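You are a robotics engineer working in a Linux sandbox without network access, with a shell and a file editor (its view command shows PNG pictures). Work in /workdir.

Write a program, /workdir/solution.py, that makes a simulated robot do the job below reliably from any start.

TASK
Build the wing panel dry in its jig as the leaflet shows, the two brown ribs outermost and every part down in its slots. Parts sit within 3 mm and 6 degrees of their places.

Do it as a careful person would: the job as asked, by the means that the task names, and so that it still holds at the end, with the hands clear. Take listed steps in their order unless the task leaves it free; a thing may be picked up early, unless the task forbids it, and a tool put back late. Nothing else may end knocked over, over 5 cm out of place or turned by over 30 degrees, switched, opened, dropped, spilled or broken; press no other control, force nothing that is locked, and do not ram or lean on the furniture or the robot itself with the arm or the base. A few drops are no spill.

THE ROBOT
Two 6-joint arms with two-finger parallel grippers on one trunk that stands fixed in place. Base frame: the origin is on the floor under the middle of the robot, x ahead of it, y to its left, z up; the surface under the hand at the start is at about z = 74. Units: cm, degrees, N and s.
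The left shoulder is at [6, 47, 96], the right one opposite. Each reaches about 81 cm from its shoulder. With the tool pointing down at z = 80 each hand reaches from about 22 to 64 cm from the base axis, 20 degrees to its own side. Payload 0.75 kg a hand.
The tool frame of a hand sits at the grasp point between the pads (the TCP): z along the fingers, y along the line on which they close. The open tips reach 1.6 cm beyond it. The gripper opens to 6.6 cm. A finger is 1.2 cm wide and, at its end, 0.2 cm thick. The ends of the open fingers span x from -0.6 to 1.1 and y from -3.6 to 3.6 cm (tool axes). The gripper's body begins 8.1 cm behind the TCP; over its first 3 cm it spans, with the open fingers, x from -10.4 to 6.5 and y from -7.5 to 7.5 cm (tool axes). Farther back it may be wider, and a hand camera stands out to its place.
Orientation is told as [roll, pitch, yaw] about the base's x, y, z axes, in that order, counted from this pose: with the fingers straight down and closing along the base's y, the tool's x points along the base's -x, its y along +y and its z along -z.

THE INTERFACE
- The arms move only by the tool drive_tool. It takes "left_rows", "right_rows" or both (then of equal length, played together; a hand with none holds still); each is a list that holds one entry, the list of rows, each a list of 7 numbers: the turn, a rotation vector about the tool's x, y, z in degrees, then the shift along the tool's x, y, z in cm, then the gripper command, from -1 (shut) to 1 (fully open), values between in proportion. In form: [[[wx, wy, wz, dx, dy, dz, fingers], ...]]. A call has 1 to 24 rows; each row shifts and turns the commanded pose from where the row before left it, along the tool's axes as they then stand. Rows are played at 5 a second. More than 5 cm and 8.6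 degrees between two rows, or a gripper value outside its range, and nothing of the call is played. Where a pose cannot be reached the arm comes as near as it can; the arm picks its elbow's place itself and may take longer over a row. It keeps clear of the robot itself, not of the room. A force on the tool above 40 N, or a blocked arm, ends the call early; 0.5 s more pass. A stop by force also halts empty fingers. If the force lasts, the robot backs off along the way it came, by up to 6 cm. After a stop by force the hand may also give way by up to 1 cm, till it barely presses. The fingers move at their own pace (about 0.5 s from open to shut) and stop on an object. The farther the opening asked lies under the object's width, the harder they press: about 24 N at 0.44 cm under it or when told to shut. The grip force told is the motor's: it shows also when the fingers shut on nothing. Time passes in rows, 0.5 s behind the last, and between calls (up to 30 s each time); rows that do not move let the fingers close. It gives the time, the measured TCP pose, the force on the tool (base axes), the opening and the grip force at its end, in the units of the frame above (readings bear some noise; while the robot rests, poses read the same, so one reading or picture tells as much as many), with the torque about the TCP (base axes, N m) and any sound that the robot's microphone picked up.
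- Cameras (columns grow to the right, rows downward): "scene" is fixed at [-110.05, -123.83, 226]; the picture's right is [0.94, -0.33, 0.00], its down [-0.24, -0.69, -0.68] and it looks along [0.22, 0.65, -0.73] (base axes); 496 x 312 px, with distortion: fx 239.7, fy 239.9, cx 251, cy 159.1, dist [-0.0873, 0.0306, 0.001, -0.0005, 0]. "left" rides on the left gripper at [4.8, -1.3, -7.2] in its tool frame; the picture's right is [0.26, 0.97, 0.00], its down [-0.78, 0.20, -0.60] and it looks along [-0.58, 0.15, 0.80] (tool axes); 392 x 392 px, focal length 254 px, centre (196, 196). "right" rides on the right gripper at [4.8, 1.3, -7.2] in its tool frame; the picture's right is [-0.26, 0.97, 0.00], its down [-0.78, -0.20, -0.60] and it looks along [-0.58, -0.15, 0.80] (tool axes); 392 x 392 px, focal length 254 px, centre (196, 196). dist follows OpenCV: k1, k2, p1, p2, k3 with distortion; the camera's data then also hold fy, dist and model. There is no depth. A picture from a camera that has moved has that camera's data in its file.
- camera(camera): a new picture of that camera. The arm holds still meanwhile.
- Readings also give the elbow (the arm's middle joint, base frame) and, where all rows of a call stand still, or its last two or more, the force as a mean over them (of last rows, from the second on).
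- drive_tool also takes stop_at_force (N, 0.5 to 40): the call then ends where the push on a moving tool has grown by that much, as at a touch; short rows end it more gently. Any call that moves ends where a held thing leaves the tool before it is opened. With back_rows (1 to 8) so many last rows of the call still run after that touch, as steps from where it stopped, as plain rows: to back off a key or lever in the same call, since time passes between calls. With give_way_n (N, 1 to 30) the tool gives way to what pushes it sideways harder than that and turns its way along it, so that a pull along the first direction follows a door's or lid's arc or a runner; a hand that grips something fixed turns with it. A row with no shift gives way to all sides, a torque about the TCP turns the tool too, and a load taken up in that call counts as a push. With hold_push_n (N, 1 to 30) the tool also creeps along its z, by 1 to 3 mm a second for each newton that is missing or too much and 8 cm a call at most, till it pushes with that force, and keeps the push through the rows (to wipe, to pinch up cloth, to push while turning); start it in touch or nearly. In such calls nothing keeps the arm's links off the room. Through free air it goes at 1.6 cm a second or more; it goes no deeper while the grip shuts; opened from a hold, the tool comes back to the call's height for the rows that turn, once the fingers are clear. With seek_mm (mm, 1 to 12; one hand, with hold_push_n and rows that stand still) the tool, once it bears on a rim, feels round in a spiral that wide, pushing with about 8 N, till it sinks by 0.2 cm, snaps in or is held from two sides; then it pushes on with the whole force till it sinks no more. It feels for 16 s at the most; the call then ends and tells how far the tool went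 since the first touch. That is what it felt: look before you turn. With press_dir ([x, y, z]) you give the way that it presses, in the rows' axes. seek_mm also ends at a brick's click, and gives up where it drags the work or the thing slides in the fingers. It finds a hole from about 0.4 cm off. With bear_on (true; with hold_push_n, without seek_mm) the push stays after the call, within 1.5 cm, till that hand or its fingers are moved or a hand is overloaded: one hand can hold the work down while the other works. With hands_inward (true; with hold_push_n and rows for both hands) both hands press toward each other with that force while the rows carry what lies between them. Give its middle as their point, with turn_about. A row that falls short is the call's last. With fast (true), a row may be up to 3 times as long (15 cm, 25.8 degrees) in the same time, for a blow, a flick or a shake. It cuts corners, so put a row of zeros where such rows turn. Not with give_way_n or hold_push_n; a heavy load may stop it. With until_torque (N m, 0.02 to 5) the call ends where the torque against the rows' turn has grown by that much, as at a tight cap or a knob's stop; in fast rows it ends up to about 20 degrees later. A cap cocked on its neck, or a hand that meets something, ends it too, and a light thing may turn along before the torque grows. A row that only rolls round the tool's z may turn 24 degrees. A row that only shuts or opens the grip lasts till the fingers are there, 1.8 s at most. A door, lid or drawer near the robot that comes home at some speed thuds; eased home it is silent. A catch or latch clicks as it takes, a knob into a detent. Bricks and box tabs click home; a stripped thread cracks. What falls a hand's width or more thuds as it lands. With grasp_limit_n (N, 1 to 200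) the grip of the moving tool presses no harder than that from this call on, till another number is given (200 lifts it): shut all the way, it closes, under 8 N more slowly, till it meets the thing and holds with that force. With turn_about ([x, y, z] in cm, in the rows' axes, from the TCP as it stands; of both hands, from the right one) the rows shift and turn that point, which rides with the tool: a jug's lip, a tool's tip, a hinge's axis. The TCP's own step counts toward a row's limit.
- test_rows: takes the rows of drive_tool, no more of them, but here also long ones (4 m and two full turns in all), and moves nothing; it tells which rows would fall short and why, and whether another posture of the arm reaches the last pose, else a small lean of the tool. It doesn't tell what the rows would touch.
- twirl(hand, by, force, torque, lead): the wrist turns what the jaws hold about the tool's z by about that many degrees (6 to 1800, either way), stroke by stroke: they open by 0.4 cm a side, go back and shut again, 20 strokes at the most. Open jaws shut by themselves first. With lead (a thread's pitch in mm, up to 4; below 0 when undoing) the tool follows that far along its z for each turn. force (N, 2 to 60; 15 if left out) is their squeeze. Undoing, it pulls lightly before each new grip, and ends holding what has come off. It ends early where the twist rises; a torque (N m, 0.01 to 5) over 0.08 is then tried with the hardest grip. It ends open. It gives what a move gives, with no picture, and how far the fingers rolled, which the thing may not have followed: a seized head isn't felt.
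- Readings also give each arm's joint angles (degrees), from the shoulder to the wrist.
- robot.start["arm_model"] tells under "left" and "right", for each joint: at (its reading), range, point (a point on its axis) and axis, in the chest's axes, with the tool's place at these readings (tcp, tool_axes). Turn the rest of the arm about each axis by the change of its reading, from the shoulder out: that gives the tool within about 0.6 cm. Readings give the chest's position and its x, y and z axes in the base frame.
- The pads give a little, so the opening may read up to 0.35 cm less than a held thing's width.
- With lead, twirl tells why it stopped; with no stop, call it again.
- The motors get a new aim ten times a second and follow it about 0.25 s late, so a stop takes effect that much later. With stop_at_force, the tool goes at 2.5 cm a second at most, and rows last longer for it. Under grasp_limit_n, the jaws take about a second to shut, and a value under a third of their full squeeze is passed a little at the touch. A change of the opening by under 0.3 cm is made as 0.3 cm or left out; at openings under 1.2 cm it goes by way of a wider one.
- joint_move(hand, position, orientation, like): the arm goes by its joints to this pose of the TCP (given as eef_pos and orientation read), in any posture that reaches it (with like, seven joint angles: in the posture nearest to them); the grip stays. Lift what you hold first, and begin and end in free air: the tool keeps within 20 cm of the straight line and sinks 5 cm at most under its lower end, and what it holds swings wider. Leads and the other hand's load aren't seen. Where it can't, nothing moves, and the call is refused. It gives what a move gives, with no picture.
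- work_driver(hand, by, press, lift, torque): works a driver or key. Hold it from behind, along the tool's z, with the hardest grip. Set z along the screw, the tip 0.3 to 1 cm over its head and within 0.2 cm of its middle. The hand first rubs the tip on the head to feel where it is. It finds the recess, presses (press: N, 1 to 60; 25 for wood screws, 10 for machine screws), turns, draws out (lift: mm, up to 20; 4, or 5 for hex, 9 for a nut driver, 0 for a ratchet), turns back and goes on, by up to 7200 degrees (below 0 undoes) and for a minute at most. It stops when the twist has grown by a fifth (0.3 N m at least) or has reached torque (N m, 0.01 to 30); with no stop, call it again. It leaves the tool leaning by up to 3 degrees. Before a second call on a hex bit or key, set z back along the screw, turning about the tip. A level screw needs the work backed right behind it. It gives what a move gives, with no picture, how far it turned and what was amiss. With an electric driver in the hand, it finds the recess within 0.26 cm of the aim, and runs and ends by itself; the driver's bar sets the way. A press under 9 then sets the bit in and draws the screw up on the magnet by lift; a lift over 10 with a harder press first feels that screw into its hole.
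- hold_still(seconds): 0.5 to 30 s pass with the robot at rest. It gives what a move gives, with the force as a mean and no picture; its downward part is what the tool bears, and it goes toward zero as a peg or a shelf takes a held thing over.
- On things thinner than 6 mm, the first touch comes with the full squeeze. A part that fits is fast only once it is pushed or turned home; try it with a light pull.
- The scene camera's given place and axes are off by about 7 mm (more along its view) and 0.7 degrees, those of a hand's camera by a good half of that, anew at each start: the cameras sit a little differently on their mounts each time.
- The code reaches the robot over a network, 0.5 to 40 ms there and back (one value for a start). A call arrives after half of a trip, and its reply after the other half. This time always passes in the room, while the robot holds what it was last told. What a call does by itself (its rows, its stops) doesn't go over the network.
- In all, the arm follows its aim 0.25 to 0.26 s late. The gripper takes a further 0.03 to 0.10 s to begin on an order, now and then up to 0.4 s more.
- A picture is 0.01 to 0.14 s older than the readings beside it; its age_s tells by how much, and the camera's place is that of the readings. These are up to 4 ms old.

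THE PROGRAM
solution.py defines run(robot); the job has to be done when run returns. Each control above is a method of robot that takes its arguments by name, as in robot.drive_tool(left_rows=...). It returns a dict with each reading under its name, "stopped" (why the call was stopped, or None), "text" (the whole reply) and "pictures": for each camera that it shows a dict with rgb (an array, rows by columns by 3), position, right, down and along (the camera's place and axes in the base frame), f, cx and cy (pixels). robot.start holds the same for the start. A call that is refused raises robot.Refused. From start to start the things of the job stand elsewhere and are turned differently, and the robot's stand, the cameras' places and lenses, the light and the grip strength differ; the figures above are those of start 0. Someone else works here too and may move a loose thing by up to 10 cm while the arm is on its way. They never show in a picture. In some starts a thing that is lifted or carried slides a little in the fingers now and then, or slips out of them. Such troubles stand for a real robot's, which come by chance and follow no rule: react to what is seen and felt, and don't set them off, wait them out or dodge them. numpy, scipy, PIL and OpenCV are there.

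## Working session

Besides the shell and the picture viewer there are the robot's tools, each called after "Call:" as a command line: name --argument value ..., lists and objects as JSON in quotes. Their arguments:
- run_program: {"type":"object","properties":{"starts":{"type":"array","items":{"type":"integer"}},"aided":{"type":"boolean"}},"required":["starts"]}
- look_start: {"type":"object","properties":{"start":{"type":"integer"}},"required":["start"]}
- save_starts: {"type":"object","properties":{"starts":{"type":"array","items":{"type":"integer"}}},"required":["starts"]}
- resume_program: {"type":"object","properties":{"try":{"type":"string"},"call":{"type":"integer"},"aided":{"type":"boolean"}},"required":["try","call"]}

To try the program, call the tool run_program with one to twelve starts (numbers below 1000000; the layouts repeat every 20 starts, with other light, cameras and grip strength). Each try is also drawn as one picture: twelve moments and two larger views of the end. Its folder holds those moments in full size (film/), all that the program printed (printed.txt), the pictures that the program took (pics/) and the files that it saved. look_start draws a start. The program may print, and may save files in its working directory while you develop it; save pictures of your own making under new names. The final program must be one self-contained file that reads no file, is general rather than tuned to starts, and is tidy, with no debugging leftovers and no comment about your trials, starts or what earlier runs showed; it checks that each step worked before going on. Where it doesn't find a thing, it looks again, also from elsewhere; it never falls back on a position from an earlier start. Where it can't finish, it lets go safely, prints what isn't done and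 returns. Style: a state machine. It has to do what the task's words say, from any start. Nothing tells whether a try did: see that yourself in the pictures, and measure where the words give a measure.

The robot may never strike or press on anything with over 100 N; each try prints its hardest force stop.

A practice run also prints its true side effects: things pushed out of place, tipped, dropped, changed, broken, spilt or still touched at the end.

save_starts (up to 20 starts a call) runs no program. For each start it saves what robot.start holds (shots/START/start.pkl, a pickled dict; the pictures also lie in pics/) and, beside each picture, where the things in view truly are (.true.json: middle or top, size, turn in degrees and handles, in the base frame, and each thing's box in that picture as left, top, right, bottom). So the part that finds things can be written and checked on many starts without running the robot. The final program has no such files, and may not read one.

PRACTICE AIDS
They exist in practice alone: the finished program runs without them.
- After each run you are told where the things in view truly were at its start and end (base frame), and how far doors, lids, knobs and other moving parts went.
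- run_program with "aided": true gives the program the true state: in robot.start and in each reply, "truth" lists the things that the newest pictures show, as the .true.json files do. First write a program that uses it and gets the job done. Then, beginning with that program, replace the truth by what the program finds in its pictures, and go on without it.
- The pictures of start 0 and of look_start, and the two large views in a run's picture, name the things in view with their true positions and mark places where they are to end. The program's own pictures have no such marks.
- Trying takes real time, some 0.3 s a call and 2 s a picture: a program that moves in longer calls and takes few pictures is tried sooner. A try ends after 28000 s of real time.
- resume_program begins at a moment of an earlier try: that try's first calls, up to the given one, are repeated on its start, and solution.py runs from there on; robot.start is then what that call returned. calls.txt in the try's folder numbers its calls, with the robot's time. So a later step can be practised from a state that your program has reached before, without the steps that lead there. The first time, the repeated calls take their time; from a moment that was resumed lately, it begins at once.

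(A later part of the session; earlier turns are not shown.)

View /workdir/tmp/a.png

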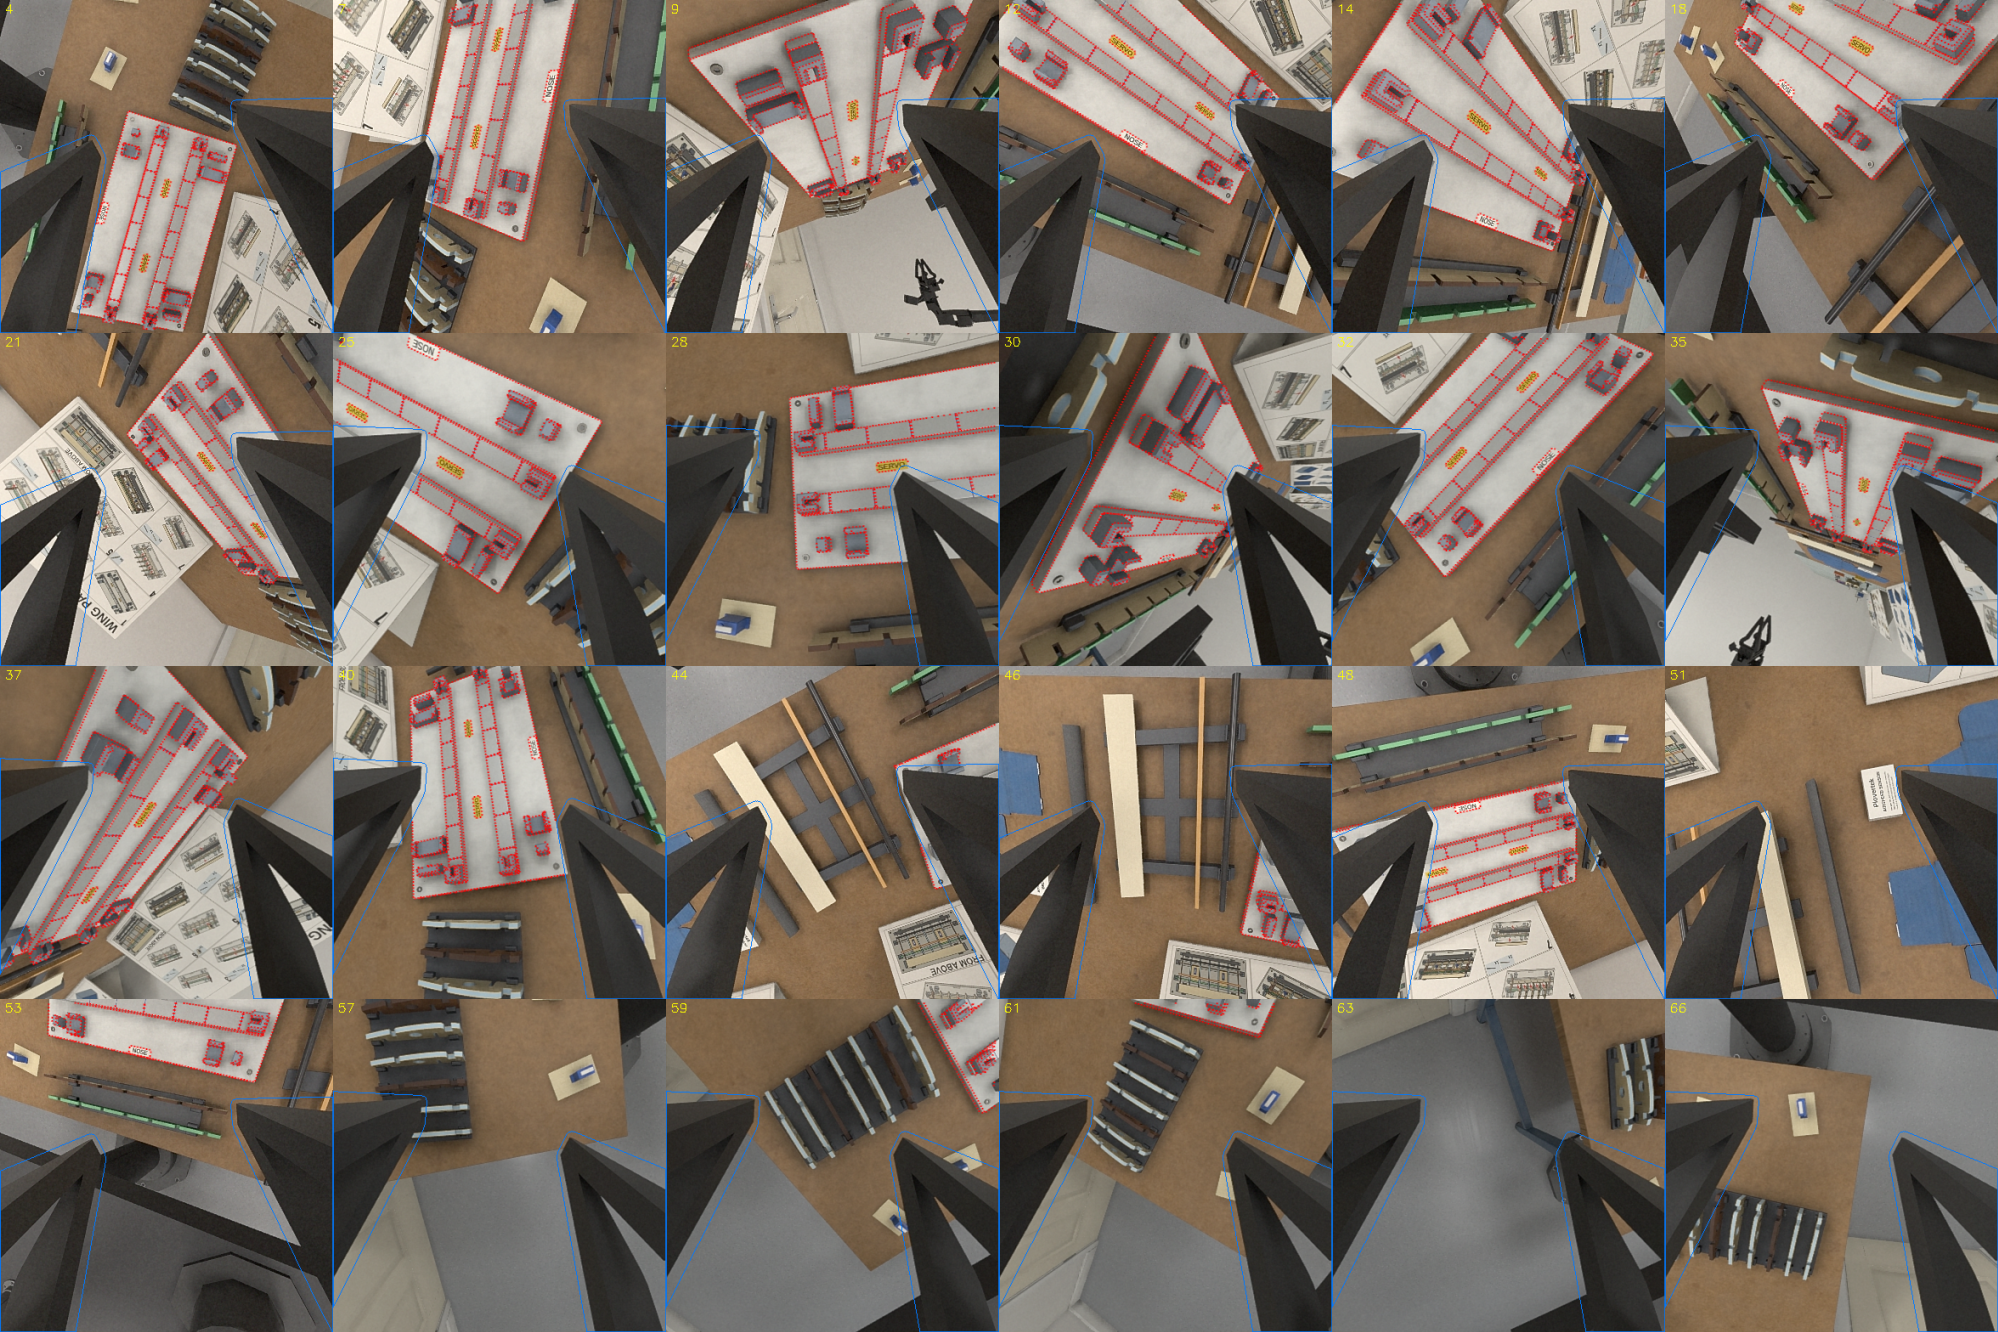

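Call:
run_program --starts '[0,2,3,4,5,6,7,8,9,10]' --aided true

```text
start 0: the program ran to its end; ended at 170 s after 66 calls; force stops 0; side effects: none; picture: runs/010_start0/film.png
truly, at the start (base frame, cm): main spar middle [39.4, 1.3, 76.0], turned -98.0 degrees; rear spar middle [35.4, 1.9, 75.5], turned -98.0 degrees; end rib middle [63.7, 40.8, 76.1], turned -96.0 degrees; foam core rib middle [64.4, 47.7, 76.1], turned -96.0 degrees; foam core rib middle [64.1, 44.3, 76.1], turned -96.0 degrees; foam core rib middle [63.3, 37.3, 76.1], turned -96.0 degrees; foam core rib middle [62.9, 33.8, 76.1], turned -96.0 degrees; end rib middle [62.5, 30.4, 76.1], turned -96.0 degrees; servo mount middle [43.4, 47.4, 75.5], turned -30.0 degrees; servo mount middle [39.5, 25.4, 75.5], turned -12.0 degrees; carbon tube middle [45.3, -25.9, 75.9], turned 6.0 degrees; spruce stringer middle [45.7, -29.9, 75.8], turned 6.0 degrees; leading edge strip middle [46.2, -34.6, 76.5], turned 6.0 degrees; trailing edge strip middle [63.8, -46.2, 74.6], turned 6.0 degrees; spar holder middle [37.4, 1.6, 74.8], turned -98.0 degrees; rib holder middle [63.3, 37.3, 74.7], turned -96.0 degrees
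truly, at the end (base frame, cm): main spar middle [39.4, 1.3, 76.0], turned -98.0 degrees; rear spar middle [35.4, 1.9, 75.5], turned -98.0 degrees; end rib middle [63.7, 40.8, 76.1], turned -96.0 degrees; foam core rib middle [64.4, 47.7, 76.1], turned -96.0 degrees; foam core rib middle [64.1, 44.3, 76.1], turned -96.0 degrees; foam core rib middle [63.3, 37.3, 76.1], turned -96.0 degrees; foam core rib middle [62.9, 33.8, 76.1], turned -96.0 degrees; foam core rib middle [62.2, 26.9, 76.1], turned -96.0 degrees; end rib middle [62.5, 30.4, 76.1], turned -96.0 degrees; servo mount middle [43.4, 47.4, 75.5], turned -30.0 degrees; servo mount middle [39.5, 25.4, 75.5], turned -12.0 degrees; carbon tube middle [45.3, -25.9, 75.9], turned 6.0 degrees; spruce stringer middle [45.7, -29.9, 75.8], turned 6.0 degrees; leading edge strip middle [46.2, -34.6, 76.5], turned 6.0 degrees; trailing edge strip middle [63.8, -46.2, 74.6], turned 6.0 degrees; blue mailer left front ear middle [38.1, -66.0, 74.1], turned to -0.0 degrees (shut 90.0, open 0.0)
truly, parts that move: blue mailer left front ear turns from 90 (shut) to 0 (open) degrees: -0 at the start, -0 to -0 on the way, -0 at the end; blue mailer left inner wall turns from 90 (shut) to 0 (open) degrees: 0 at the start, 0 to 0 on the way, 0 at the end; blue mailer left outer wall turns from 90 (shut) to 0 (open) degrees: -0 at the start, -0 to -0 on the way, -0 at the end; blue mailer front wall turns from 90 (shut) to 0 (open) degrees: 0 at the start, 0 to 0 on the way, 0 at the end; blue mailer left back ear turns from 90 (shut) to 0 (open) degrees: 0 at the start, 0 to 0 on the way, 0 at the end; blue mailer left lid wing turns from 90 (shut) to 0 (open) degrees: 0 at the start, 0 to 0 on the way, 0 at the end; blue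 mailer left wall top turns from 90 (shut) to 0 (open) degrees: 0 at the start, 0 to 0 on the way, 0 at the end; blue mailer back wall turns from 90 (shut) to 0 (open) degrees: -0 at the start, -0 to -0 on the way, -0 at the end
00
   jig fit 0.5 1021
   jig fit 0.23 836
   jig fit 0.26 625
  learn 4 right [0.   0.   0.95 1.39 1.69 0.02] [-0.   -0.    0.   -0.01  0.03 -0.  ]
   jig fit 0.46 950
   jig fit 0.46 952
   jig fit 0.46 959
   jig fit 0.46 964
  learn 7 right [-0.83 -1.95 -1.25 -1.94  1.16 -1.33] [-0.   -0.   -0.    0.   -0.01  0.  ]
   jig fit 0.49 1009
   jig fit 0.49 1009
   jig fit 0.49 1011
   jig fit 0.49 1009
  learn 9 right [ 0.31 -0.15 -0.06  0.13 -0.06  0.04] [ 0.    0.   -0.    0.01 -0.    0.02]
   jig fit 0.62 1229
   jig fit 0.62 1224
  learn 11 right [-0.02  0.03  0.02  0.31 -0.04  0.23] [-0.    0.01  0.01  0.08  0.01  0.05]
   jig fit 0.51 912
   jig fit 0.51 911
  learn 14 right [ 0.02  0.03 -0.03  0.12  0.05  0.09] [ 0.02  0.02 -0.04  0.07 -0.01  0.04]
   jig fit 0.51 998
   jig fit 0.49 998
  learn 16 right [-0.01  0.02  0.01 -0.01  0.07 -0.07] [-0.    0.01  0.   -0.01  0.06 -0.04]
   jig fit 0.56 1545
   jig fit 0.56 1543
  learn 18 right [-0.02 -0.01 -0.02 -0.07 -0.07 -0.06] [-0.01 -0.   -0.01 -0.04 -0.03 -0.04]
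   jig fit 0.35 1020
   jig fit 0.35 1029
   jig fit 0.36 1023
   jig fit 0.36 1009
  learn 22 left [-2.36  1.67 -0.73  1.82 -0.9  -2.42] [-0.    0.   -0.    0.   -0.01 -0.  ]
   jig fit 0.54 931
   jig fit 0.54 942
  learn 25 left [ 0.18  0.07  0.21  0.39 -0.08 -0.28] [-0.    0.    0.    0.01  0.01 -0.  ]
   jig fit 0.46 1058
   jig fit 0.46 1060
   jig fit 0.46 1059
   jig fit 0.46 1064
  learn 27 left [ 0.22  0.07 -0.06  0.2  -0.36  0.02] [ 0.01  0.01  0.    0.03 -0.1  -0.03]
   jig fit 0.5 1220
   jig fit 0.5 1220
  learn 29 left [-0.05 -0.08 -0.08  0.25  0.01 -0.03] [-0.    0.   -0.02  0.06 -0.   -0.03]
   jig fit 0.56 1003
   jig fit 0.55 1008
  learn 31 left [0.03 0.05 0.05 0.01 0.03 0.13] [0.01 0.03 0.03 0.02 0.02 0.07]
   jig fit 0.54 1262
   jig fit 0.54 1270
  learn 34 left [ 0.01 -0.    0.02 -0.08 -0.15  0.05] [ 0.01  0.01  0.01 -0.04 -0.08  0.05]
   jig fit 0.51 1021
   jig fit 0.51 1021
  learn 37 left [-0.04  0.03  0.01 -0.02  0.03 -0.01] [-0.03  0.02  0.01 -0.    0.02 -0.01]
right 1.1478296892948163 0.5129533678756477
right 0.7353414052014086 0.39378238341968913
right 0.5095217886134624 0.22797927461139897
right 0.29004671295524753 0.08290155440414508
right 0.17866651308501788 0.031088082901554404
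left 0.9687858832187124 0.391304347826087
left 0.48769961789936983 0.1956521739130435
left 0.23455704320763732 0.06521739130434782
left 0.09589329874987354 0.028985507246376812
left 0.03386182716927083 0.0
calls 66 clock 170.3 cpu 12

start 2: the program ran to its end; ended at 199 s after 71 calls; force stops 0; side effects: none; picture: runs/010_start2/film.png
truly, at the start (base frame, cm): main spar middle [34.7, 4.9, 76.0], turned -87.0 degrees; rear spar middle [30.7, 4.7, 75.5], turned -87.0 degrees; end rib middle [50.0, 32.7, 76.1], turned -87.0 degrees; foam core rib middle [49.6, 39.7, 76.1], turned -87.0 degrees; foam core rib middle [49.8, 36.2, 76.1], turned -87.0 degrees; foam core rib middle [50.2, 29.2, 76.1], turned -87.0 degrees; foam core rib middle [50.4, 25.7, 76.1], turned -87.0 degrees; foam core rib middle [50.8, 18.7, 76.1], turned -87.0 degrees; end rib middle [50.6, 22.2, 76.1], turned -87.0 degrees; servo mount middle [33.8, 32.5, 75.5], turned -20.0 degrees; servo mount middle [36.3, 42.0, 75.5], turned -17.0 degrees; carbon tube middle [48.4, -27.3, 75.9], turned 2.0 degrees; spruce stringer middle [48.6, -31.2, 75.8], turned 2.0 degrees; leading edge strip middle [48.7, -36.0, 76.5], turned 2.0 degrees; trailing edge strip middle [56.1, -49.3, 74.6], turned -1.0 degrees; spar holder middle [32.7, 4.8, 74.8], turned -87.0 degrees
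truly, at the end (base frame, cm): main spar middle [34.7, 4.9, 76.0], turned -87.0 degrees; rear spar middle [30.7, 4.7, 75.5], turned -87.0 degrees; end rib middle [50.0, 32.7, 76.1], turned -87.0 degrees; foam core rib middle [49.6, 39.7, 76.1], turned -87.0 degrees; foam core rib middle [49.8, 36.2, 76.1], turned -87.0 degrees; foam core rib middle [50.2, 29.2, 76.1], turned -87.0 degrees; foam core rib middle [50.4, 25.7, 76.1], turned -87.0 degrees; foam core rib middle [50.8, 18.7, 76.1], turned -87.0 degrees; end rib middle [50.6, 22.2, 76.1], turned -87.0 degrees; servo mount middle [33.8, 32.5, 75.5], turned -20.0 degrees; servo mount middle [36.3, 42.0, 75.5], turned -17.0 degrees; carbon tube middle [48.4, -27.3, 75.9], turned 2.0 degrees; spruce stringer middle [48.6, -31.2, 75.8], turned 2.0 degrees; leading edge strip middle [48.7, -36.0, 76.5], turned 2.0 degrees; trailing edge strip middle [56.1, -49.3, 74.6], turned -1.0 degrees; blue mailer left inner wall middle [41.7, -63.1, 74.1], turned to 0.0 degrees (shut 90.0, open 0.0)
truly, parts that move: blue mailer left inner wall turns from 90 (shut) to 0 (open) degrees: 0 at the start, 0 to 0 on the way, 0 at the end; blue mailer left front ear turns from 90 (shut) to 0 (open) degrees: -0 at the start, -0 to -0 on the way, -0 at the end; blue mailer left wall top turns from 90 (shut) to 0 (open) degrees: 0 at the start, 0 to 0 on the way, 0 at the end; blue mailer back wall turns from 90 (shut) to 0 (open) degrees: -0 at the start, -0 to -0 on the way, -0 at the end
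 0.12 919
   jig fit 0.11 982
   jig fit 0.36 1035
   jig fit 0.14 1037
   jig fit 0.12 860
  learn 4 right [-0.    0.    0.91  2.22  0.57  0.01] [-0.   -0.    0.    0.01  0.01  0.  ]
   jig fit 0.59 968
   jig fit 0.59 967
  learn 7 right [-0.33  0.94 -0.13  1.57 -0.15  1.68] [-0.    0.    0.    0.01  0.01  0.01]
   jig fit 0.44 969
   jig fit 0.44 968
   jig fit 0.44 966
   jig fit 0.44 967
  learn 9 right [ 0.39 -0.16  0.07  0.22 -0.02 -0.18] [ 0.01 -0.    0.03  0.03  0.   -0.01]
   jig fit 0.47 842
   jig fit 0.47 851
  learn 12 right [ 0.1   0.05  0.05  0.26 -0.05  0.11] [ 0.02  0.02 -0.    0.1  -0.02  0.04]
   jig fit 0.47 1155
   jig fit 0.47 1157
  learn 14 right [-0.01  0.07  0.07 -0.1  -0.27  0.03] [-0.    0.01  0.03 -0.03 -0.19  0.02]
   jig fit 0.4 916
   jig fit 0.41 919
  learn 18 right [ 0.06 -0.01  0.14  0.06 -0.19  0.14] [ 0.02 -0.03  0.07  0.02 -0.16  0.11]
   jig fit 0.54 940
   jig fit 0.54 943
  learn 21 right [ 0.    0.02 -0.03 -0.07 -0.07  0.02] [ 0.01  0.02 -0.03 -0.04 -0.06  0.02]
   jig fit 0.43 754
   jig fit 0.43 755
   jig fit 0.43 753
   jig fit 0.43 759
  learn 24 left [-1.15  1.33 -1.49  3.06 -0.74 -3.57] [-0.    0.   -0.    0.01 -0.   -0.  ]
   jig fit 0.47 1057
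   jig fit 0.46 1053
   jig fit 0.46 1056
   jig fit 0.47 1050
  learn 27 left [-0.49  1.1  -0.58  1.03  0.77  0.52] [-0.    0.    0.    0.    0.01  0.  ]
   jig fit 0.53 1102
   jig fit 0.53 1102
  learn 30 left [ 0.07  0.    0.03 -0.07 -0.53  0.11] [ 0.01 -0.01  0.02 -0.04 -0.07  0.03]
   jig fit 0.46 1340
   jig fit 0.46 1348
  learn 33 left [ 0.01 -0.1  -0.   -0.    0.11  0.02] [ 0.01 -0.04 -0.01 -0.02  0.05  0.03]
   jig fit 0.47 1114
   jig fit 0.47 1119
  learn 36 left [-0.02  0.01  0.02  0.04 -0.08  0.12] [-0.01  0.01  0.02  0.02 -0.04  0.05]
   jig fit 0.52 1229
   jig fit 0.52 1227
  learn 39 left [-0.04 -0.13  0.04  0.03 -0.05 -0.14] [-0.03 -0.08  0.03  0.03 -0.02 -0.09]
   jig fit 0.45 1242
   jig fit 0.45 1240
  learn 42 left [ 0.01  0.07 -0.04 -0.14  0.03 -0.09] [ 0.01  0.04 -0.03 -0.13  0.04 -0.08]
right 1.0738775718899238 0.45930232558139533
right 0.6556263058353716 0.313953488372093
right 0.4426094389755683 0.20930232558139536
right 0.29290392501489043 0.08139534883720931
right 0.1741969790016287 0.023255813953488372
left 1.0230010726908223 0.4391891891891892
left 0.5511757038495201 0.16216216216216217
left 0.22556917542205765 0.060810810810810814
left 0.09060481378546796 0.02027027027027027
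left 0.034682066432327956 0.0
calls 71 clock 198.6 cpu 12

start 3: the program ran to its end; ended at 180 s after 69 calls; force stops 0; side effects: none; picture: runs/010_start3/film.png
truly, at the start (base frame, cm): main spar middle [42.8, -9.7, 76.0], turned -88.0 degrees; rear spar middle [38.8, -9.9, 75.5], turned -88.0 degrees; end rib middle [56.6, 26.3, 76.1], turned -83.0 degrees; foam core rib middle [55.7, 33.2, 76.1], turned -83.0 degrees; foam core rib middle [56.1, 29.7, 76.1], turned -83.0 degrees; foam core rib middle [57.0, 22.8, 76.1], turned -83.0 degrees; foam core rib middle [57.4, 19.3, 76.1], turned -83.0 degrees; foam core rib middle [58.3, 12.4, 76.1], turned -83.0 degrees; end rib middle [57.8, 15.8, 76.1], turned -83.0 degrees; servo mount middle [40.9, 16.7, 75.5], turned 92.0 degrees; servo mount middle [37.6, 24.9, 75.5], turned 96.0 degrees; carbon tube middle [53.0, -38.5, 75.9], turned -8.0 degrees; spruce stringer middle [52.5, -42.5, 75.8], turned -8.0 degrees; leading edge strip middle [51.9, -47.2, 76.5], turned -8.0 degrees; trailing edge strip middle [56.0, -57.9, 75.8], turned -156.0 degrees; spar holder middle [40.8, -9.8, 74.8], turned -88.0 degrees
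truly, at the end (base frame, cm): main spar middle [42.8, -9.7, 76.0], turned -88.0 degrees; rear spar middle [38.8, -9.9, 75.5], turned -88.0 degrees; end rib middle [56.6, 26.3, 76.1], turned -83.0 degrees; foam core rib middle [55.7, 33.2, 76.1], turned -83.0 degrees; foam core rib middle [56.1, 29.7, 76.1], turned -83.0 degrees; foam core rib middle [57.0, 22.8, 76.1], turned -83.0 degrees; foam core rib middle [57.4, 19.3, 76.1], turned -83.0 degrees; foam core rib middle [58.3, 12.4, 76.1], turned -83.0 degrees; end rib middle [57.8, 15.8, 76.1], turned -83.0 degrees; servo mount middle [40.9, 16.7, 75.5], turned 92.0 degrees; servo mount middle [37.6, 24.9, 75.5], turned 96.0 degrees; carbon tube middle [53.0, -38.5, 75.9], turned -8.0 degrees; spruce stringer middle [52.5, -42.5, 75.8], turned -8.0 degrees; leading edge strip middle [51.9, -47.2, 76.5], turned -8.0 degrees; trailing edge strip middle [56.0, -57.9, 75.8], turned -156.0 degrees; strip holder middle [51.9, -46.7, 75.0], turned -98.0 degrees
 856
   jig fit 0.47 865
   jig fit 0.2 852
   jig fit 0.21 927
   jig fit 0.47 870
   jig fit 0.19 822
   jig fit 0.16 888
  learn 4 right [-0.   -0.   -0.03 -0.22 -0.81  0.  ] [ 0.    0.   -0.   -0.   -0.01  0.  ]
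   jig fit 0.54 952
   jig fit 0.54 955
  learn 7 right [ 0.99  0.26  0.07  1.21 -0.52  0.68] [ 0.    0.   -0.    0.01  0.    0.  ]
   jig fit 0.51 953
   jig fit 0.51 955
  learn 9 right [-0.22  0.08 -0.18  0.05  0.1  -0.23] [ 0.01  0.01 -0.01 -0.01  0.01 -0.04]
   jig fit 0.46 726
   jig fit 0.46 749
  learn 12 right [-0.08 -0.06  0.04 -0.19  0.27  0.03] [-0.06 -0.04  0.04 -0.13  0.2   0.02]
   jig fit 0.51 1203
   jig fit 0.51 1205
  learn 15 right [ 0.03  0.06  0.02  0.03 -0.05  0.12] [ 0.02  0.02  0.    0.02 -0.03  0.06]
   jig fit 0.34 810
   jig fit 0.34 815
  learn 19 right [ 0.12  0.03  0.05  0.07 -0.05 -0.12] [ 0.05  0.01  0.03  0.05 -0.04 -0.07]
   jig fit 0.52 1092
   jig fit 0.52 1092
  learn 21 right [ 0.03 -0.    0.05  0.01  0.07 -0.03] [ 0.01  0.    0.02  0.01  0.04 -0.02]
   jig fit 0.48 1105
   jig fit 0.48 1106
   jig fit 0.49 1100
   jig fit 0.49 1104
  learn 25 left [ 1.71 -0.37  1.28 -3.61  4.32  3.88] [-0.   -0.    0.   -0.01  0.02 -0.  ]
   jig fit 0.51 740
   jig fit 0.51 743
  learn 28 left [ 0.53  0.9  -0.27  0.9   0.23  0.76] [ 0.    0.   -0.01  0.02 -0.01  0.01]
   jig fit 0.45 841
   jig fit 0.44 840
   jig fit 0.45 842
   jig fit 0.45 843
  learn 32 left [-0.8  -0.17  0.14  0.06  0.45 -0.34] [-0.01 -0.01 -0.    0.04  0.1  -0.  ]
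   jig fit 0.51 1205
   jig fit 0.51 1205
  learn 34 left [ 0.    0.02 -0.03  0.02 -0.19 -0.07] [ 0.01 -0.01  0.   -0.04 -0.09 -0.06]
   jig fit 0.51 1350
   jig fit 0.51 1350
  learn 37 left [ 0.01  0.   -0.01 -0.06 -0.   -0.02] [ 0.01 -0.   -0.01 -0.03 -0.01 -0.01]
   jig fit 0.52 1125
   jig fit 0.52 1125
  learn 39 left [0.01 0.01 0.   0.07 0.03 0.04] [ 0.    0.01 -0.    0.04  0.02  0.03]
   jig fit 0.49 963
   jig fit 0.49 963
  learn 41 left [ 0.01 -0.08  0.04 -0.23 -0.06  0.08] [ 0.02 -0.06  0.02 -0.13 -0.03  0.06]
right 1.0725208667324007 0.43636363636363634
right 0.6732296967798911 0.30303030303030304
right 0.41767875654695974 0.14545454545454545
right 0.245889665151906 0.048484848484848485
right 0.1429099350716812 0.012121212121212121
left 1.0332308652589661 0.3674698795180723
left 0.6065369526253211 0.2289156626506024
left 0.37674051609898007 0.12048192771084337
left 0.24220104251353486 0.10240963855421686
left 0.1292249110898928 0.060240963855421686
calls 69 clock 180.1 cpu 11

start 4: the program ran to its end; ended at 173 s after 65 calls; force stops 0; side effects: none; picture: runs/010_start4/film.png
truly, at the start (base frame, cm): main spar middle [36.1, -7.8, 76.0], turned -85.0 degrees; rear spar middle [32.1, -8.1, 75.5], turned -85.0 degrees; end rib middle [55.1, 34.3, 76.1], turned -90.0 degrees; foam core rib middle [55.1, 41.3, 76.1], turned -90.0 degrees; foam core rib middle [55.1, 37.8, 76.1], turned -90.0 degrees; foam core rib middle [55.1, 30.8, 76.1], turned -90.0 degrees; foam core rib middle [55.1, 27.3, 76.1], turned -90.0 degrees; foam core rib middle [55.2, 20.3, 76.1], turned -90.0 degrees; end rib middle [55.2, 23.8, 76.1], turned -90.0 degrees; servo mount middle [33.6, 40.3, 75.5], turned 38.0 degrees; servo mount middle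 [37.8, 26.7, 75.5], turned -103.0 degrees; carbon tube middle [43.1, -29.6, 75.9], turned 1.0 degrees; spruce stringer middle [43.2, -33.6, 75.8], turned 1.0 degrees; leading edge strip middle [43.2, -38.3, 76.5], turned 1.0 degrees; trailing edge strip middle [52.0, -44.6, 76.0], turned -179.0 degrees; rib holder middle [55.1, 30.8, 74.7], turned -90.0 degrees
truly, at the end (base frame, cm): main spar middle [36.1, -7.8, 76.0], turned -85.0 degrees; rear spar middle [32.1, -8.1, 75.5], turned -85.0 degrees; end rib middle [55.1, 34.3, 76.1], turned -90.0 degrees; foam core rib middle [55.1, 41.3, 76.1], turned -90.0 degrees; foam core rib middle [55.1, 37.8, 76.1], turned -90.0 degrees; foam core rib middle [55.1, 30.8, 76.1], turned -90.0 degrees; foam core rib middle [55.1, 27.3, 76.1], turned -90.0 degrees; foam core rib middle [55.2, 20.3, 76.1], turned -90.0 degrees; end rib middle [55.2, 23.8, 76.1], turned -90.0 degrees; servo mount middle [33.6, 40.3, 75.5], turned 38.0 degrees; servo mount middle [37.8, 26.7, 75.5], turned -103.0 degrees; carbon tube middle [43.1, -29.6, 75.9], turned 1.0 degrees; spruce stringer middle [43.2, -33.6, 75.8], turned 1.0 degrees; leading edge strip middle [43.2, -38.3, 76.5], turned 1.0 degrees; trailing edge strip middle [52.0, -44.6, 76.0], turned -179.0 degrees; blue mailer left inner wall middle [41.7, -63.1, 74.1], turned to 0.0 degrees (shut 90.0, open 0.0)
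truly, parts that move: blue mailer left inner wall turns from 90 (shut) to 0 (open) degrees: 0 at the start, 0 to 0 on the way, 0 at the end; blue mailer left front ear turns from 90 (shut) to 0 (open) degrees: -0 at the start, -0 to -0 on the way, -0 at the end; blue mailer left outer wall turns from 90 (shut) to 0 (open) degrees: -0 at the start, -0 to -0 on the way, -0 at the end; blue mailer left back ear turns from 90 (shut) to 0 (open) degrees: 0 at the start, 0 to 0 on the way, 0 at the end; blue mailer front wall turns from 90 (shut) to 0 (open) degrees: 0 at the start, 0 to 0 on the way, 0 at the end; blue mailer left wall top turns from 90 (shut) to 0 (open) degrees: 0 at the start, 0 to 0 on the way, 0 at the end
.38 992
   jig fit 0.12 913
   jig fit 0.12 961
   jig fit 0.39 1005
   jig fit 0.13 980
   jig fit 0.13 865
  learn 4 right [-0.   -0.    0.9   2.03  3.07  0.05] [-0.   -0.    0.    0.    0.04  0.  ]
   jig fit 0.51 1250
   jig fit 0.51 1251
  learn 7 right [ 0.03 -0.25  0.07  0.02 -0.43  1.08] [ 0.   -0.   -0.   -0.   -0.    0.01]
   jig fit 0.45 1000
   jig fit 0.45 1006
   jig fit 0.45 1007
   jig fit 0.46 1007
  learn 9 right [ 0.28 -0.2  -0.01  0.54  0.21 -0.11] [-0.    0.    0.01  0.04  0.05 -0.  ]
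   jig fit 0.47 733
   jig fit 0.47 732
  learn 11 right [ 0.02  0.01 -0.04 -0.05 -0.03 -0.05] [ 0.02 -0.   -0.03 -0.03 -0.03 -0.03]
   jig fit 0.42 1000
   jig fit 0.42 999
  learn 13 right [ 0.09 -0.02  0.06  0.01 -0.1  -0.14] [ 0.03 -0.02  0.03  0.01 -0.08 -0.07]
   jig fit 0.49 882
   jig fit 0.49 892
  learn 17 right [-0.    0.03 -0.02  0.33  0.13 -0.12] [-0.02  0.01 -0.03  0.21  0.05 -0.06]
   jig fit 0.53 1285
   jig fit 0.53 1285
  learn 19 right [-0.02  0.    0.01  0.12  0.01 -0.05] [-0.02 -0.    0.    0.06 -0.   -0.04]
   jig fit 0.51 878
   jig fit 0.51 878
  learn 23 left [-0.92  1.18 -0.33  0.63  2.04  3.33] [ 0.  0. -0.  0. -0.  0.]
   jig fit 0.48 996
   jig fit 0.48 997
   jig fit 0.47 996
   jig fit 0.47 997
  learn 26 left [ 0.56  0.52  0.32 -0.29 -0.03  0.53] [-0.    0.   -0.   -0.03  0.04 -0.01]
   jig fit 0.46 834
   jig fit 0.47 832
   jig fit 0.46 829
   jig fit 0.46 831
  learn 28 left [ 0.03  0.2  -0.16  0.31  0.13 -0.09] [-0.02  0.02  0.    0.05  0.04 -0.02]
   jig fit 0.49 859
   jig fit 0.49 858
  learn 30 left [ 0.05  0.08  0.05  0.16 -0.25  0.09] [ 0.02  0.02  0.01  0.09 -0.08  0.05]
   jig fit 0.52 1071
   jig fit 0.52 1067
  learn 33 left [-0.04  0.05  0.01 -0.11  0.06  0.12] [-0.02  0.    0.04 -0.06  0.02  0.06]
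   jig fit 0.5 1278
   jig fit 0.5 1271
  learn 36 left [ 0.   -0.03 -0.02  0.07 -0.08 -0.  ] [ 0.   -0.02 -0.01  0.01 -0.03 -0.  ]
   jig fit 0.51 1214
   jig fit 0.5 1214
  learn 39 left [-0.04  0.04 -0.05  0.09 -0.14  0.02] [-0.02  0.02 -0.02  0.05 -0.09  0.02]
right 1.1102981248377801 0.5166666666666667
right 0.697632953999834 0.2777777777777778
right 0.46505717859473605 0.19444444444444445
right 0.22880293320218514 0.03888888888888889
right 0.13153211348499766 0.03888888888888889
left 0.8944119469594067 0.30714285714285716
left 0.4476408647237037 0.21428571428571427
left 0.2564586421499658 0.10714285714285714
left 0.13032972002474857 0.02142857142857143
left 0.04979180808027454 0.0
calls 65 clock 172.8 cpu 12

start 5: the program ran to its end; ended at 185 s after 69 calls; force stops 0; side effects: none; picture: runs/010_start5/film.png
truly, at the start (base frame, cm): main spar middle [35.0, -7.9, 76.0], turned -87.0 degrees; rear spar middle [31.0, -8.1, 75.5], turned -87.0 degrees; end rib middle [53.9, 33.0, 76.1], turned -98.0 degrees; foam core rib middle [54.9, 39.9, 76.1], turned -98.0 degrees; foam core rib middle [54.4, 36.5, 76.1], turned -98.0 degrees; foam core rib middle [53.4, 29.5, 76.1], turned -98.0 degrees; foam core rib middle [52.9, 26.1, 76.1], turned -98.0 degrees; foam core rib middle [51.9, 19.1, 76.1], turned -98.0 degrees; end rib middle [52.4, 22.6, 76.1], turned -98.0 degrees; servo mount middle [33.5, 27.0, 75.5], turned 80.0 degrees; servo mount middle [40.2, 37.6, 75.5], turned -90.0 degrees; carbon tube middle [42.3, -30.1, 75.9], turned 1.0 degrees; spruce stringer middle [42.4, -34.1, 75.8], turned 1.0 degrees; leading edge strip middle [42.5, -38.8, 76.5], turned 1.0 degrees; trailing edge strip middle [51.6, -48.3, 76.0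], turned -153.0 degrees; spar holder middle [33.0, -8.0, 74.8], turned -87.0 degrees
truly, at the end (base frame, cm): main spar middle [35.0, -7.9, 76.0], turned -87.0 degrees; end rib middle [53.9, 33.0, 76.1], turned -98.0 degrees; foam core rib middle [54.9, 39.9, 76.1], turned -98.0 degrees; foam core rib middle [54.4, 36.5, 76.1], turned -98.0 degrees; foam core rib middle [53.4, 29.5, 76.1], turned -98.0 degrees; foam core rib middle [52.9, 26.1, 76.1], turned -98.0 degrees; foam core rib middle [51.9, 19.1, 76.1], turned -98.0 degrees; end rib middle [52.4, 22.6, 76.1], turned -98.0 degrees; servo mount middle [33.5, 27.0, 75.5], turned 80.0 degrees; servo mount middle [40.2, 37.6, 75.5], turned -90.0 degrees; carbon tube middle [42.3, -30.1, 75.9], turned 1.0 degrees; spruce stringer middle [42.4, -34.1, 75.8], turned 1.0 degrees; leading edge strip middle [42.5, -38.8, 76.5], turned 1.0 degrees; trailing edge strip middle [51.6, -48.3, 76.0], turned -153.0 degrees; blue mailer left inner wall middle [41.7, -63.1, 74.1], turned to 0.0 degrees (shut 90.0, open 0.0); blue mailer left wall top middle [41.7, -66.5, 74.1], turned to 0.0 degrees (shut 90.0, open 0.0)
truly, parts that move: blue mailer left inner wall turns from 90 (shut) to 0 (open) degrees: 0 at the start, 0 to 0 on the way, 0 at the end; blue mailer left outer wall turns from 90 (shut) to 0 (open) degrees: -0 at the start, -0 to -0 on the way, -0 at the end; blue mailer left back ear turns from 90 (shut) to 0 (open) degrees: 0 at the start, 0 to 0 on the way, 0 at the end; blue mailer left wall top turns from 90 (shut) to 0 (open) degrees: 0 at the start, 0 to 0 on the way, 0 at the end
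 jig fit 0.33 853
   jig fit 0.13 892
   jig fit 0.13 697
  learn 6 right [ 0.    0.   -1.09 -3.13 -4.01  0.11] [ 0.   -0.   -0.01  0.01 -0.09 -0.  ]
   jig fit 0.53 1497
   jig fit 0.53 1490
  learn 9 right [ 0.31  1.07  0.66  1.67 -1.16  1.02] [ 0.    0.   -0.    0.01  0.   -0.  ]
   jig fit 0.49 1091
   jig fit 0.49 1089
   jig fit 0.49 1090
   jig fit 0.49 1085
  learn 11 right [-0.53  0.48  0.26 -0.39  0.25  0.2 ] [ 0.    0.01 -0.02 -0.02 -0.   -0.01]
   jig fit 0.54 901
   jig fit 0.54 901
  learn 14 right [-0.07 -0.08  0.01  0.36  0.17  0.12] [-0.02 -0.01  0.02  0.14  0.1   0.03]
   jig fit 0.41 1364
   jig fit 0.41 1367
  learn 18 right [ 0.01  0.05  0.02 -0.08 -0.22 -0.2 ] [ 0.01  0.04  0.01 -0.02 -0.08 -0.08]
   jig fit 0.48 1027
   jig fit 0.48 1033
  learn 20 right [-0.    0.02  0.01  0.03  0.07 -0.04] [ 0.01  0.01  0.    0.02  0.05 -0.03]
   jig fit 0.59 1031
   jig fit 0.59 1028
  learn 23 right [ 0.03 -0.05  0.02  0.07 -0.16 -0.02] [ 0.02 -0.03  0.02  0.04 -0.11 -0.02]
   jig fit 0.35 1136
   jig fit 0.36 1135
   jig fit 0.36 1133
   jig fit 0.36 1139
  learn 27 left [ 0.31 -1.04 -0.6   1.9  -0.61 -3.88] [-0.   -0.    0.    0.01  0.   -0.  ]
   jig fit 0.45 781
   jig fit 0.44 781
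   jig fit 0.45 778
   jig fit 0.44 778
  learn 30 left [ 0.22  0.24 -0.14  0.62  0.73 -0.54] [-0.    0.   -0.01  0.06  0.07  0.  ]
   jig fit 0.44 899
   jig fit 0.43 901
   jig fit 0.44 902
   jig fit 0.44 898
  learn 32 left [ 0.31  0.3  -0.23 -0.   -0.08  0.07] [ 0.02 -0.01 -0.   -0.01  0.01  0.02]
   jig fit 0.49 1208
   jig fit 0.49 1205
  learn 34 left [ 0.01  0.01 -0.   -0.09 -0.03  0.18] [ 0.01 -0.01 -0.01 -0.01 -0.04  0.07]
   jig fit 0.51 1067
   jig fit 0.51 1063
  learn 37 left [-0.01 -0.01 -0.   -0.06 -0.06  0.01] [ 0.   -0.01  0.   -0.03 -0.03  0.  ]
   jig fit 0.35 988
   jig fit 0.36 992
  learn 40 left [-0.05 -0.03  0.    0.03  0.23 -0.16] [-0.02 -0.01 -0.    0.05  0.15 -0.08]
   jig fit 0.51 1121
   jig fit 0.51 1115
  learn 42 left [-0.   -0.02 -0.02 -0.2  -0.25 -0.02] [ 0.02 -0.02 -0.02 -0.11 -0.17 -0.01]
right 1.1122132686969286 0.49444444444444446
right 0.7094521794307482 0.3111111111111111
right 0.4312073508886197 0.17222222222222222
right 0.2672588136697769 0.05
right 0.1686308255913899 0.022222222222222223
left 0.9779926824065341 0.35
left 0.5576334769490626 0.16428571428571428
left 0.28957708383506775 0.11428571428571428
left 0.1395663678387881 0.02142857142857143
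left 0.061788942946590514 0.014285714285714285
calls 69 clock 184.6 cpu 16

start 6: the program ran to its end; ended at 161 s after 63 calls; force stops 0; side effects: none; picture: runs/010_start6/film.png
truly, at the start (base frame, cm): main spar middle [38.3, -15.7, 76.0], turned -90.0 degrees; rear spar middle [29.5, -17.7, 74.9], turned 89.0 degrees; end rib middle [57.3, 17.9, 76.1], turned -88.0 degrees; foam core rib middle [57.0, 24.9, 76.1], turned -88.0 degrees; foam core rib middle [57.2, 21.4, 76.1], turned -88.0 degrees; foam core rib middle [57.5, 14.4, 76.1], turned -88.0 degrees; foam core rib middle [57.6, 10.9, 76.1], turned -88.0 degrees; foam core rib middle [57.9, 3.9, 76.1], turned -88.0 degrees; end rib middle [57.7, 7.4, 76.1], turned -88.0 degrees; servo mount middle [35.8, 11.3, 75.5], turned -159.0 degrees; servo mount middle [42.5, 23.6, 75.5], turned -140.0 degrees; carbon tube middle [41.2, -42.3, 75.9], turned 11.0 degrees; spruce stringer middle [42.0, -46.2, 75.8], turned 11.0 degrees; leading edge strip middle [42.9, -50.8, 76.5], turned 11.0 degrees; trailing edge strip middle [63.5, -62.7, 74.6], turned -173.0 degrees; spar holder middle [36.3, -15.7, 74.8], turned -90.0 degrees
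truly, at the end (base frame, cm): main spar middle [38.3, -15.7, 76.0], turned -90.0 degrees; rear spar middle [29.5, -17.7, 74.9], turned 89.0 degrees; end rib middle [57.3, 17.9, 76.1], turned -88.0 degrees; foam core rib middle [57.0, 24.9, 76.1], turned -88.0 degrees; foam core rib middle [57.2, 21.4, 76.1], turned -88.0 degrees; foam core rib middle [57.5, 14.4, 76.1], turned -88.0 degrees; foam core rib middle [57.6, 10.9, 76.1], turned -88.0 degrees; foam core rib middle [57.9, 3.9, 76.1], turned -88.0 degrees; end rib middle [57.7, 7.4, 76.1], turned -88.0 degrees; servo mount middle [35.8, 11.3, 75.5], turned -159.0 degrees; servo mount middle [42.5, 23.6, 75.5], turned -140.0 degrees; carbon tube middle [41.2, -42.3, 75.9], turned 11.0 degrees; spruce stringer middle [42.0, -46.2, 75.8], turned 11.0 degrees; leading edge strip middle [42.9, -50.8, 76.5], turned 11.0 degrees; trailing edge strip middle [63.5, -62.7, 74.6], turned -173.0 degrees; strip holder middle [42.8, -50.3, 75.0], turned -79.0 degrees
truly, parts that move: blue mailer left inner wall turns from 90 (shut) to 0 (open) degrees: 0 at the start, 0 to 0 on the way, 0 at the end
ig fit 0.34 959
   jig fit 0.12 701
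   jig fit 0.13 788
   jig fit 0.35 966
   jig fit 0.12 998
   jig fit 0.09 968
  learn 4 right [ 0.    0.    0.21 -1.11 -1.78  0.02] [ 0.   -0.   -0.   -0.01 -0.02  0.  ]
   jig fit 0.52 883
   jig fit 0.52 882
  learn 7 right [ 0.96 -1.43  0.49 -0.99  0.07 -0.68] [ 0.   -0.    0.    0.    0.01  0.01]
   jig fit 0.53 718
   jig fit 0.52 723
  learn 9 right [-0.23 -0.04 -0.13  0.03  0.68  0.25] [-0.02 -0.01  0.02  0.02  0.09  0.02]
   jig fit 0.47 722
   jig fit 0.46 727
  learn 12 right [-0.06  0.08 -0.08 -0.21  0.09 -0.06] [-0.01  0.   -0.02 -0.1   0.05 -0.02]
   jig fit 0.45 910
   jig fit 0.45 910
  learn 14 right [-0.02  0.03  0.02  0.07  0.05  0.04] [-0.01  0.01  0.01  0.04  0.03  0.02]
   jig fit 0.48 1106
   jig fit 0.48 1102
  learn 17 right [-0.04 -0.    0.01 -0.08  0.01  0.02] [-0.03 -0.01  0.02 -0.04  0.01  0.01]
   jig fit 0.42 1231
   jig fit 0.42 1225
  learn 19 right [ 0.04  0.03  0.01 -0.05  0.08 -0.07] [ 0.02  0.02  0.   -0.03  0.07 -0.04]
   jig fit 0.48 958
   jig fit 0.48 958
   jig fit 0.48 961
   jig fit 0.48 961
  learn 22 left [ 0.41 -0.81  2.63 -3.63  0.76 -0.4 ] [-0.   -0.    0.   -0.01  0.   -0.  ]
   jig fit 0.52 808
   jig fit 0.52 810
  learn 25 left [-0.31 -1.31  0.62 -0.54 -0.14 -0.38] [-0.   -0.    0.    0.02  0.01  0.01]
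   jig fit 0.44 1108
   jig fit 0.44 1099
   jig fit 0.44 1106
   jig fit 0.44 1104
  learn 27 left [ 0.22  0.16 -0.25  0.07 -0.13  0.03] [ 0.01 -0.01 -0.02 -0.01 -0.02  0.01]
   jig fit 0.48 1265
   jig fit 0.47 1264
  learn 29 left [ 0.02 -0.07  0.01 -0.07 -0.06 -0.03] [ 0.01 -0.02 -0.01 -0.04 -0.03 -0.03]
   jig fit 0.47 1288
   jig fit 0.47 1291
  learn 32 left [-0.02 -0.01 -0.02 -0.1  -0.06  0.05] [-0.   -0.01 -0.01 -0.06 -0.03  0.03]
   jig fit 0.48 1152
   jig fit 0.48 1148
  learn 34 left [-0.04 -0.07 -0.03  0.   -0.05 -0.05] [-0.01 -0.04 -0.01  0.02 -0.05 -0.02]
   jig fit 0.46 982
   jig fit 0.46 987
  learn 36 left [ 0.03  0.02  0.02 -0.01 -0.04 -0.05] [ 0.01  0.01  0.02 -0.01 -0.02 -0.03]
right 1.0775128533414475 0.43243243243243246
right 0.6637069735126359 0.36486486486486486
right 0.37920602795113756 0.08783783783783784
right 0.19778303465960534 0.033783783783783786
right 0.08320838176892575 0.006756756756756757
left 0.9962402717001368 0.4011627906976744
left 0.5691860526991115 0.1744186046511628
left 0.3047248963546168 0.11046511627906977
left 0.17232308190513537 0.05813953488372093
left 0.0885641090956633 0.023255813953488372
calls 63 clock 160.8 cpu 11

start 7: the program ran to its end; ended at 174 s after 66 calls; force stops 0; side effects: none; picture: runs/010_start7/film.png
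truly, at the start (base frame, cm): main spar middle [33.2, -8.0, 76.0], turned -90.0 degrees; rear spar middle [29.2, -8.0, 75.5], turned -90.0 degrees; end rib middle [54.6, 36.9, 76.1], turned -86.0 degrees; foam core rib middle [54.1, 43.9, 76.1], turned -86.0 degrees; foam core rib middle [54.3, 40.4, 76.1], turned -86.0 degrees; foam core rib middle [54.9, 33.4, 76.1], turned -86.0 degrees; foam core rib middle [55.1, 29.9, 76.1], turned -86.0 degrees; foam core rib middle [55.7, 22.9, 76.1], turned -86.0 degrees; end rib middle [55.4, 26.4, 76.1], turned -86.0 degrees; servo mount middle [32.3, 15.7, 75.5], turned -84.0 degrees; servo mount middle [40.7, 32.7, 75.5], turned 119.0 degrees; carbon tube middle [46.7, -28.8, 75.9], turned 0.0 degrees; spruce stringer middle [46.7, -32.8, 75.8], turned 0.0 degrees; leading edge strip middle [45.5, -50.1, 75.1], turned 179.0 degrees; trailing edge strip middle [46.7, -43.8, 76.0], turned 0.0 degrees; rib holder middle [54.9, 33.4, 74.7], turned -86.0 degrees
truly, at the end (base frame, cm): main spar middle [33.2, -8.0, 76.0], turned -90.0 degrees; rear spar middle [29.2, -8.0, 75.5], turned -90.0 degrees; end rib middle [54.6, 36.9, 76.1], turned -86.0 degrees; foam core rib middle [54.1, 43.9, 76.1], turned -86.0 degrees; foam core rib middle [54.3, 40.4, 76.1], turned -86.0 degrees; foam core rib middle [54.9, 33.4, 76.1], turned -86.0 degrees; foam core rib middle [55.1, 29.9, 76.1], turned -86.0 degrees; foam core rib middle [55.7, 22.9, 76.1], turned -86.0 degrees; end rib middle [55.4, 26.4, 76.1], turned -86.0 degrees; servo mount middle [40.7, 32.7, 75.5], turned 119.0 degrees; carbon tube middle [46.7, -28.8, 75.9], turned 0.0 degrees; spruce stringer middle [46.7, -32.8, 75.8], turned 0.0 degrees; leading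 edge strip middle [45.5, -50.1, 75.1], turned 179.0 degrees; trailing edge strip middle [46.7, -43.8, 76.0], turned 0.0 degrees; blue mailer left inner wall middle [41.7, -63.1, 74.1], turned to 0.0 degrees (shut 90.0, open 0.0); blue mailer left wall top middle [41.7, -66.5, 74.1], turned to 0.0 degrees (shut 90.0, open 0.0)
truly, parts that move: blue mailer left inner wall turns from 90 (shut) to 0 (open) degrees: 0 at the start, 0 to 0 on the way, 0 at the end; blue mailer left front ear turns from 90 (shut) to 0 (open) degrees: -0 at the start, -0 to -0 on the way, -0 at the end; blue mailer left outer wall turns from 90 (shut) to 0 (open) degrees: -0 at the start, -0 to -0 on the way, -0 at the end; blue mailer left back ear turns from 90 (shut) to 0 (open) degrees: 0 at the start, 0 to 0 on the way, 0 at the end; blue mailer front wall turns from 90 (shut) to 0 (open) degrees: 0 at the start, 0 to 0 on the way, 0 at the end; blue mailer left wall top turns from 90 (shut) to 0 (open) degrees: 0 at the start, 0 to 0 on the way, 0 at the end
 1020
   jig fit 0.36 1025
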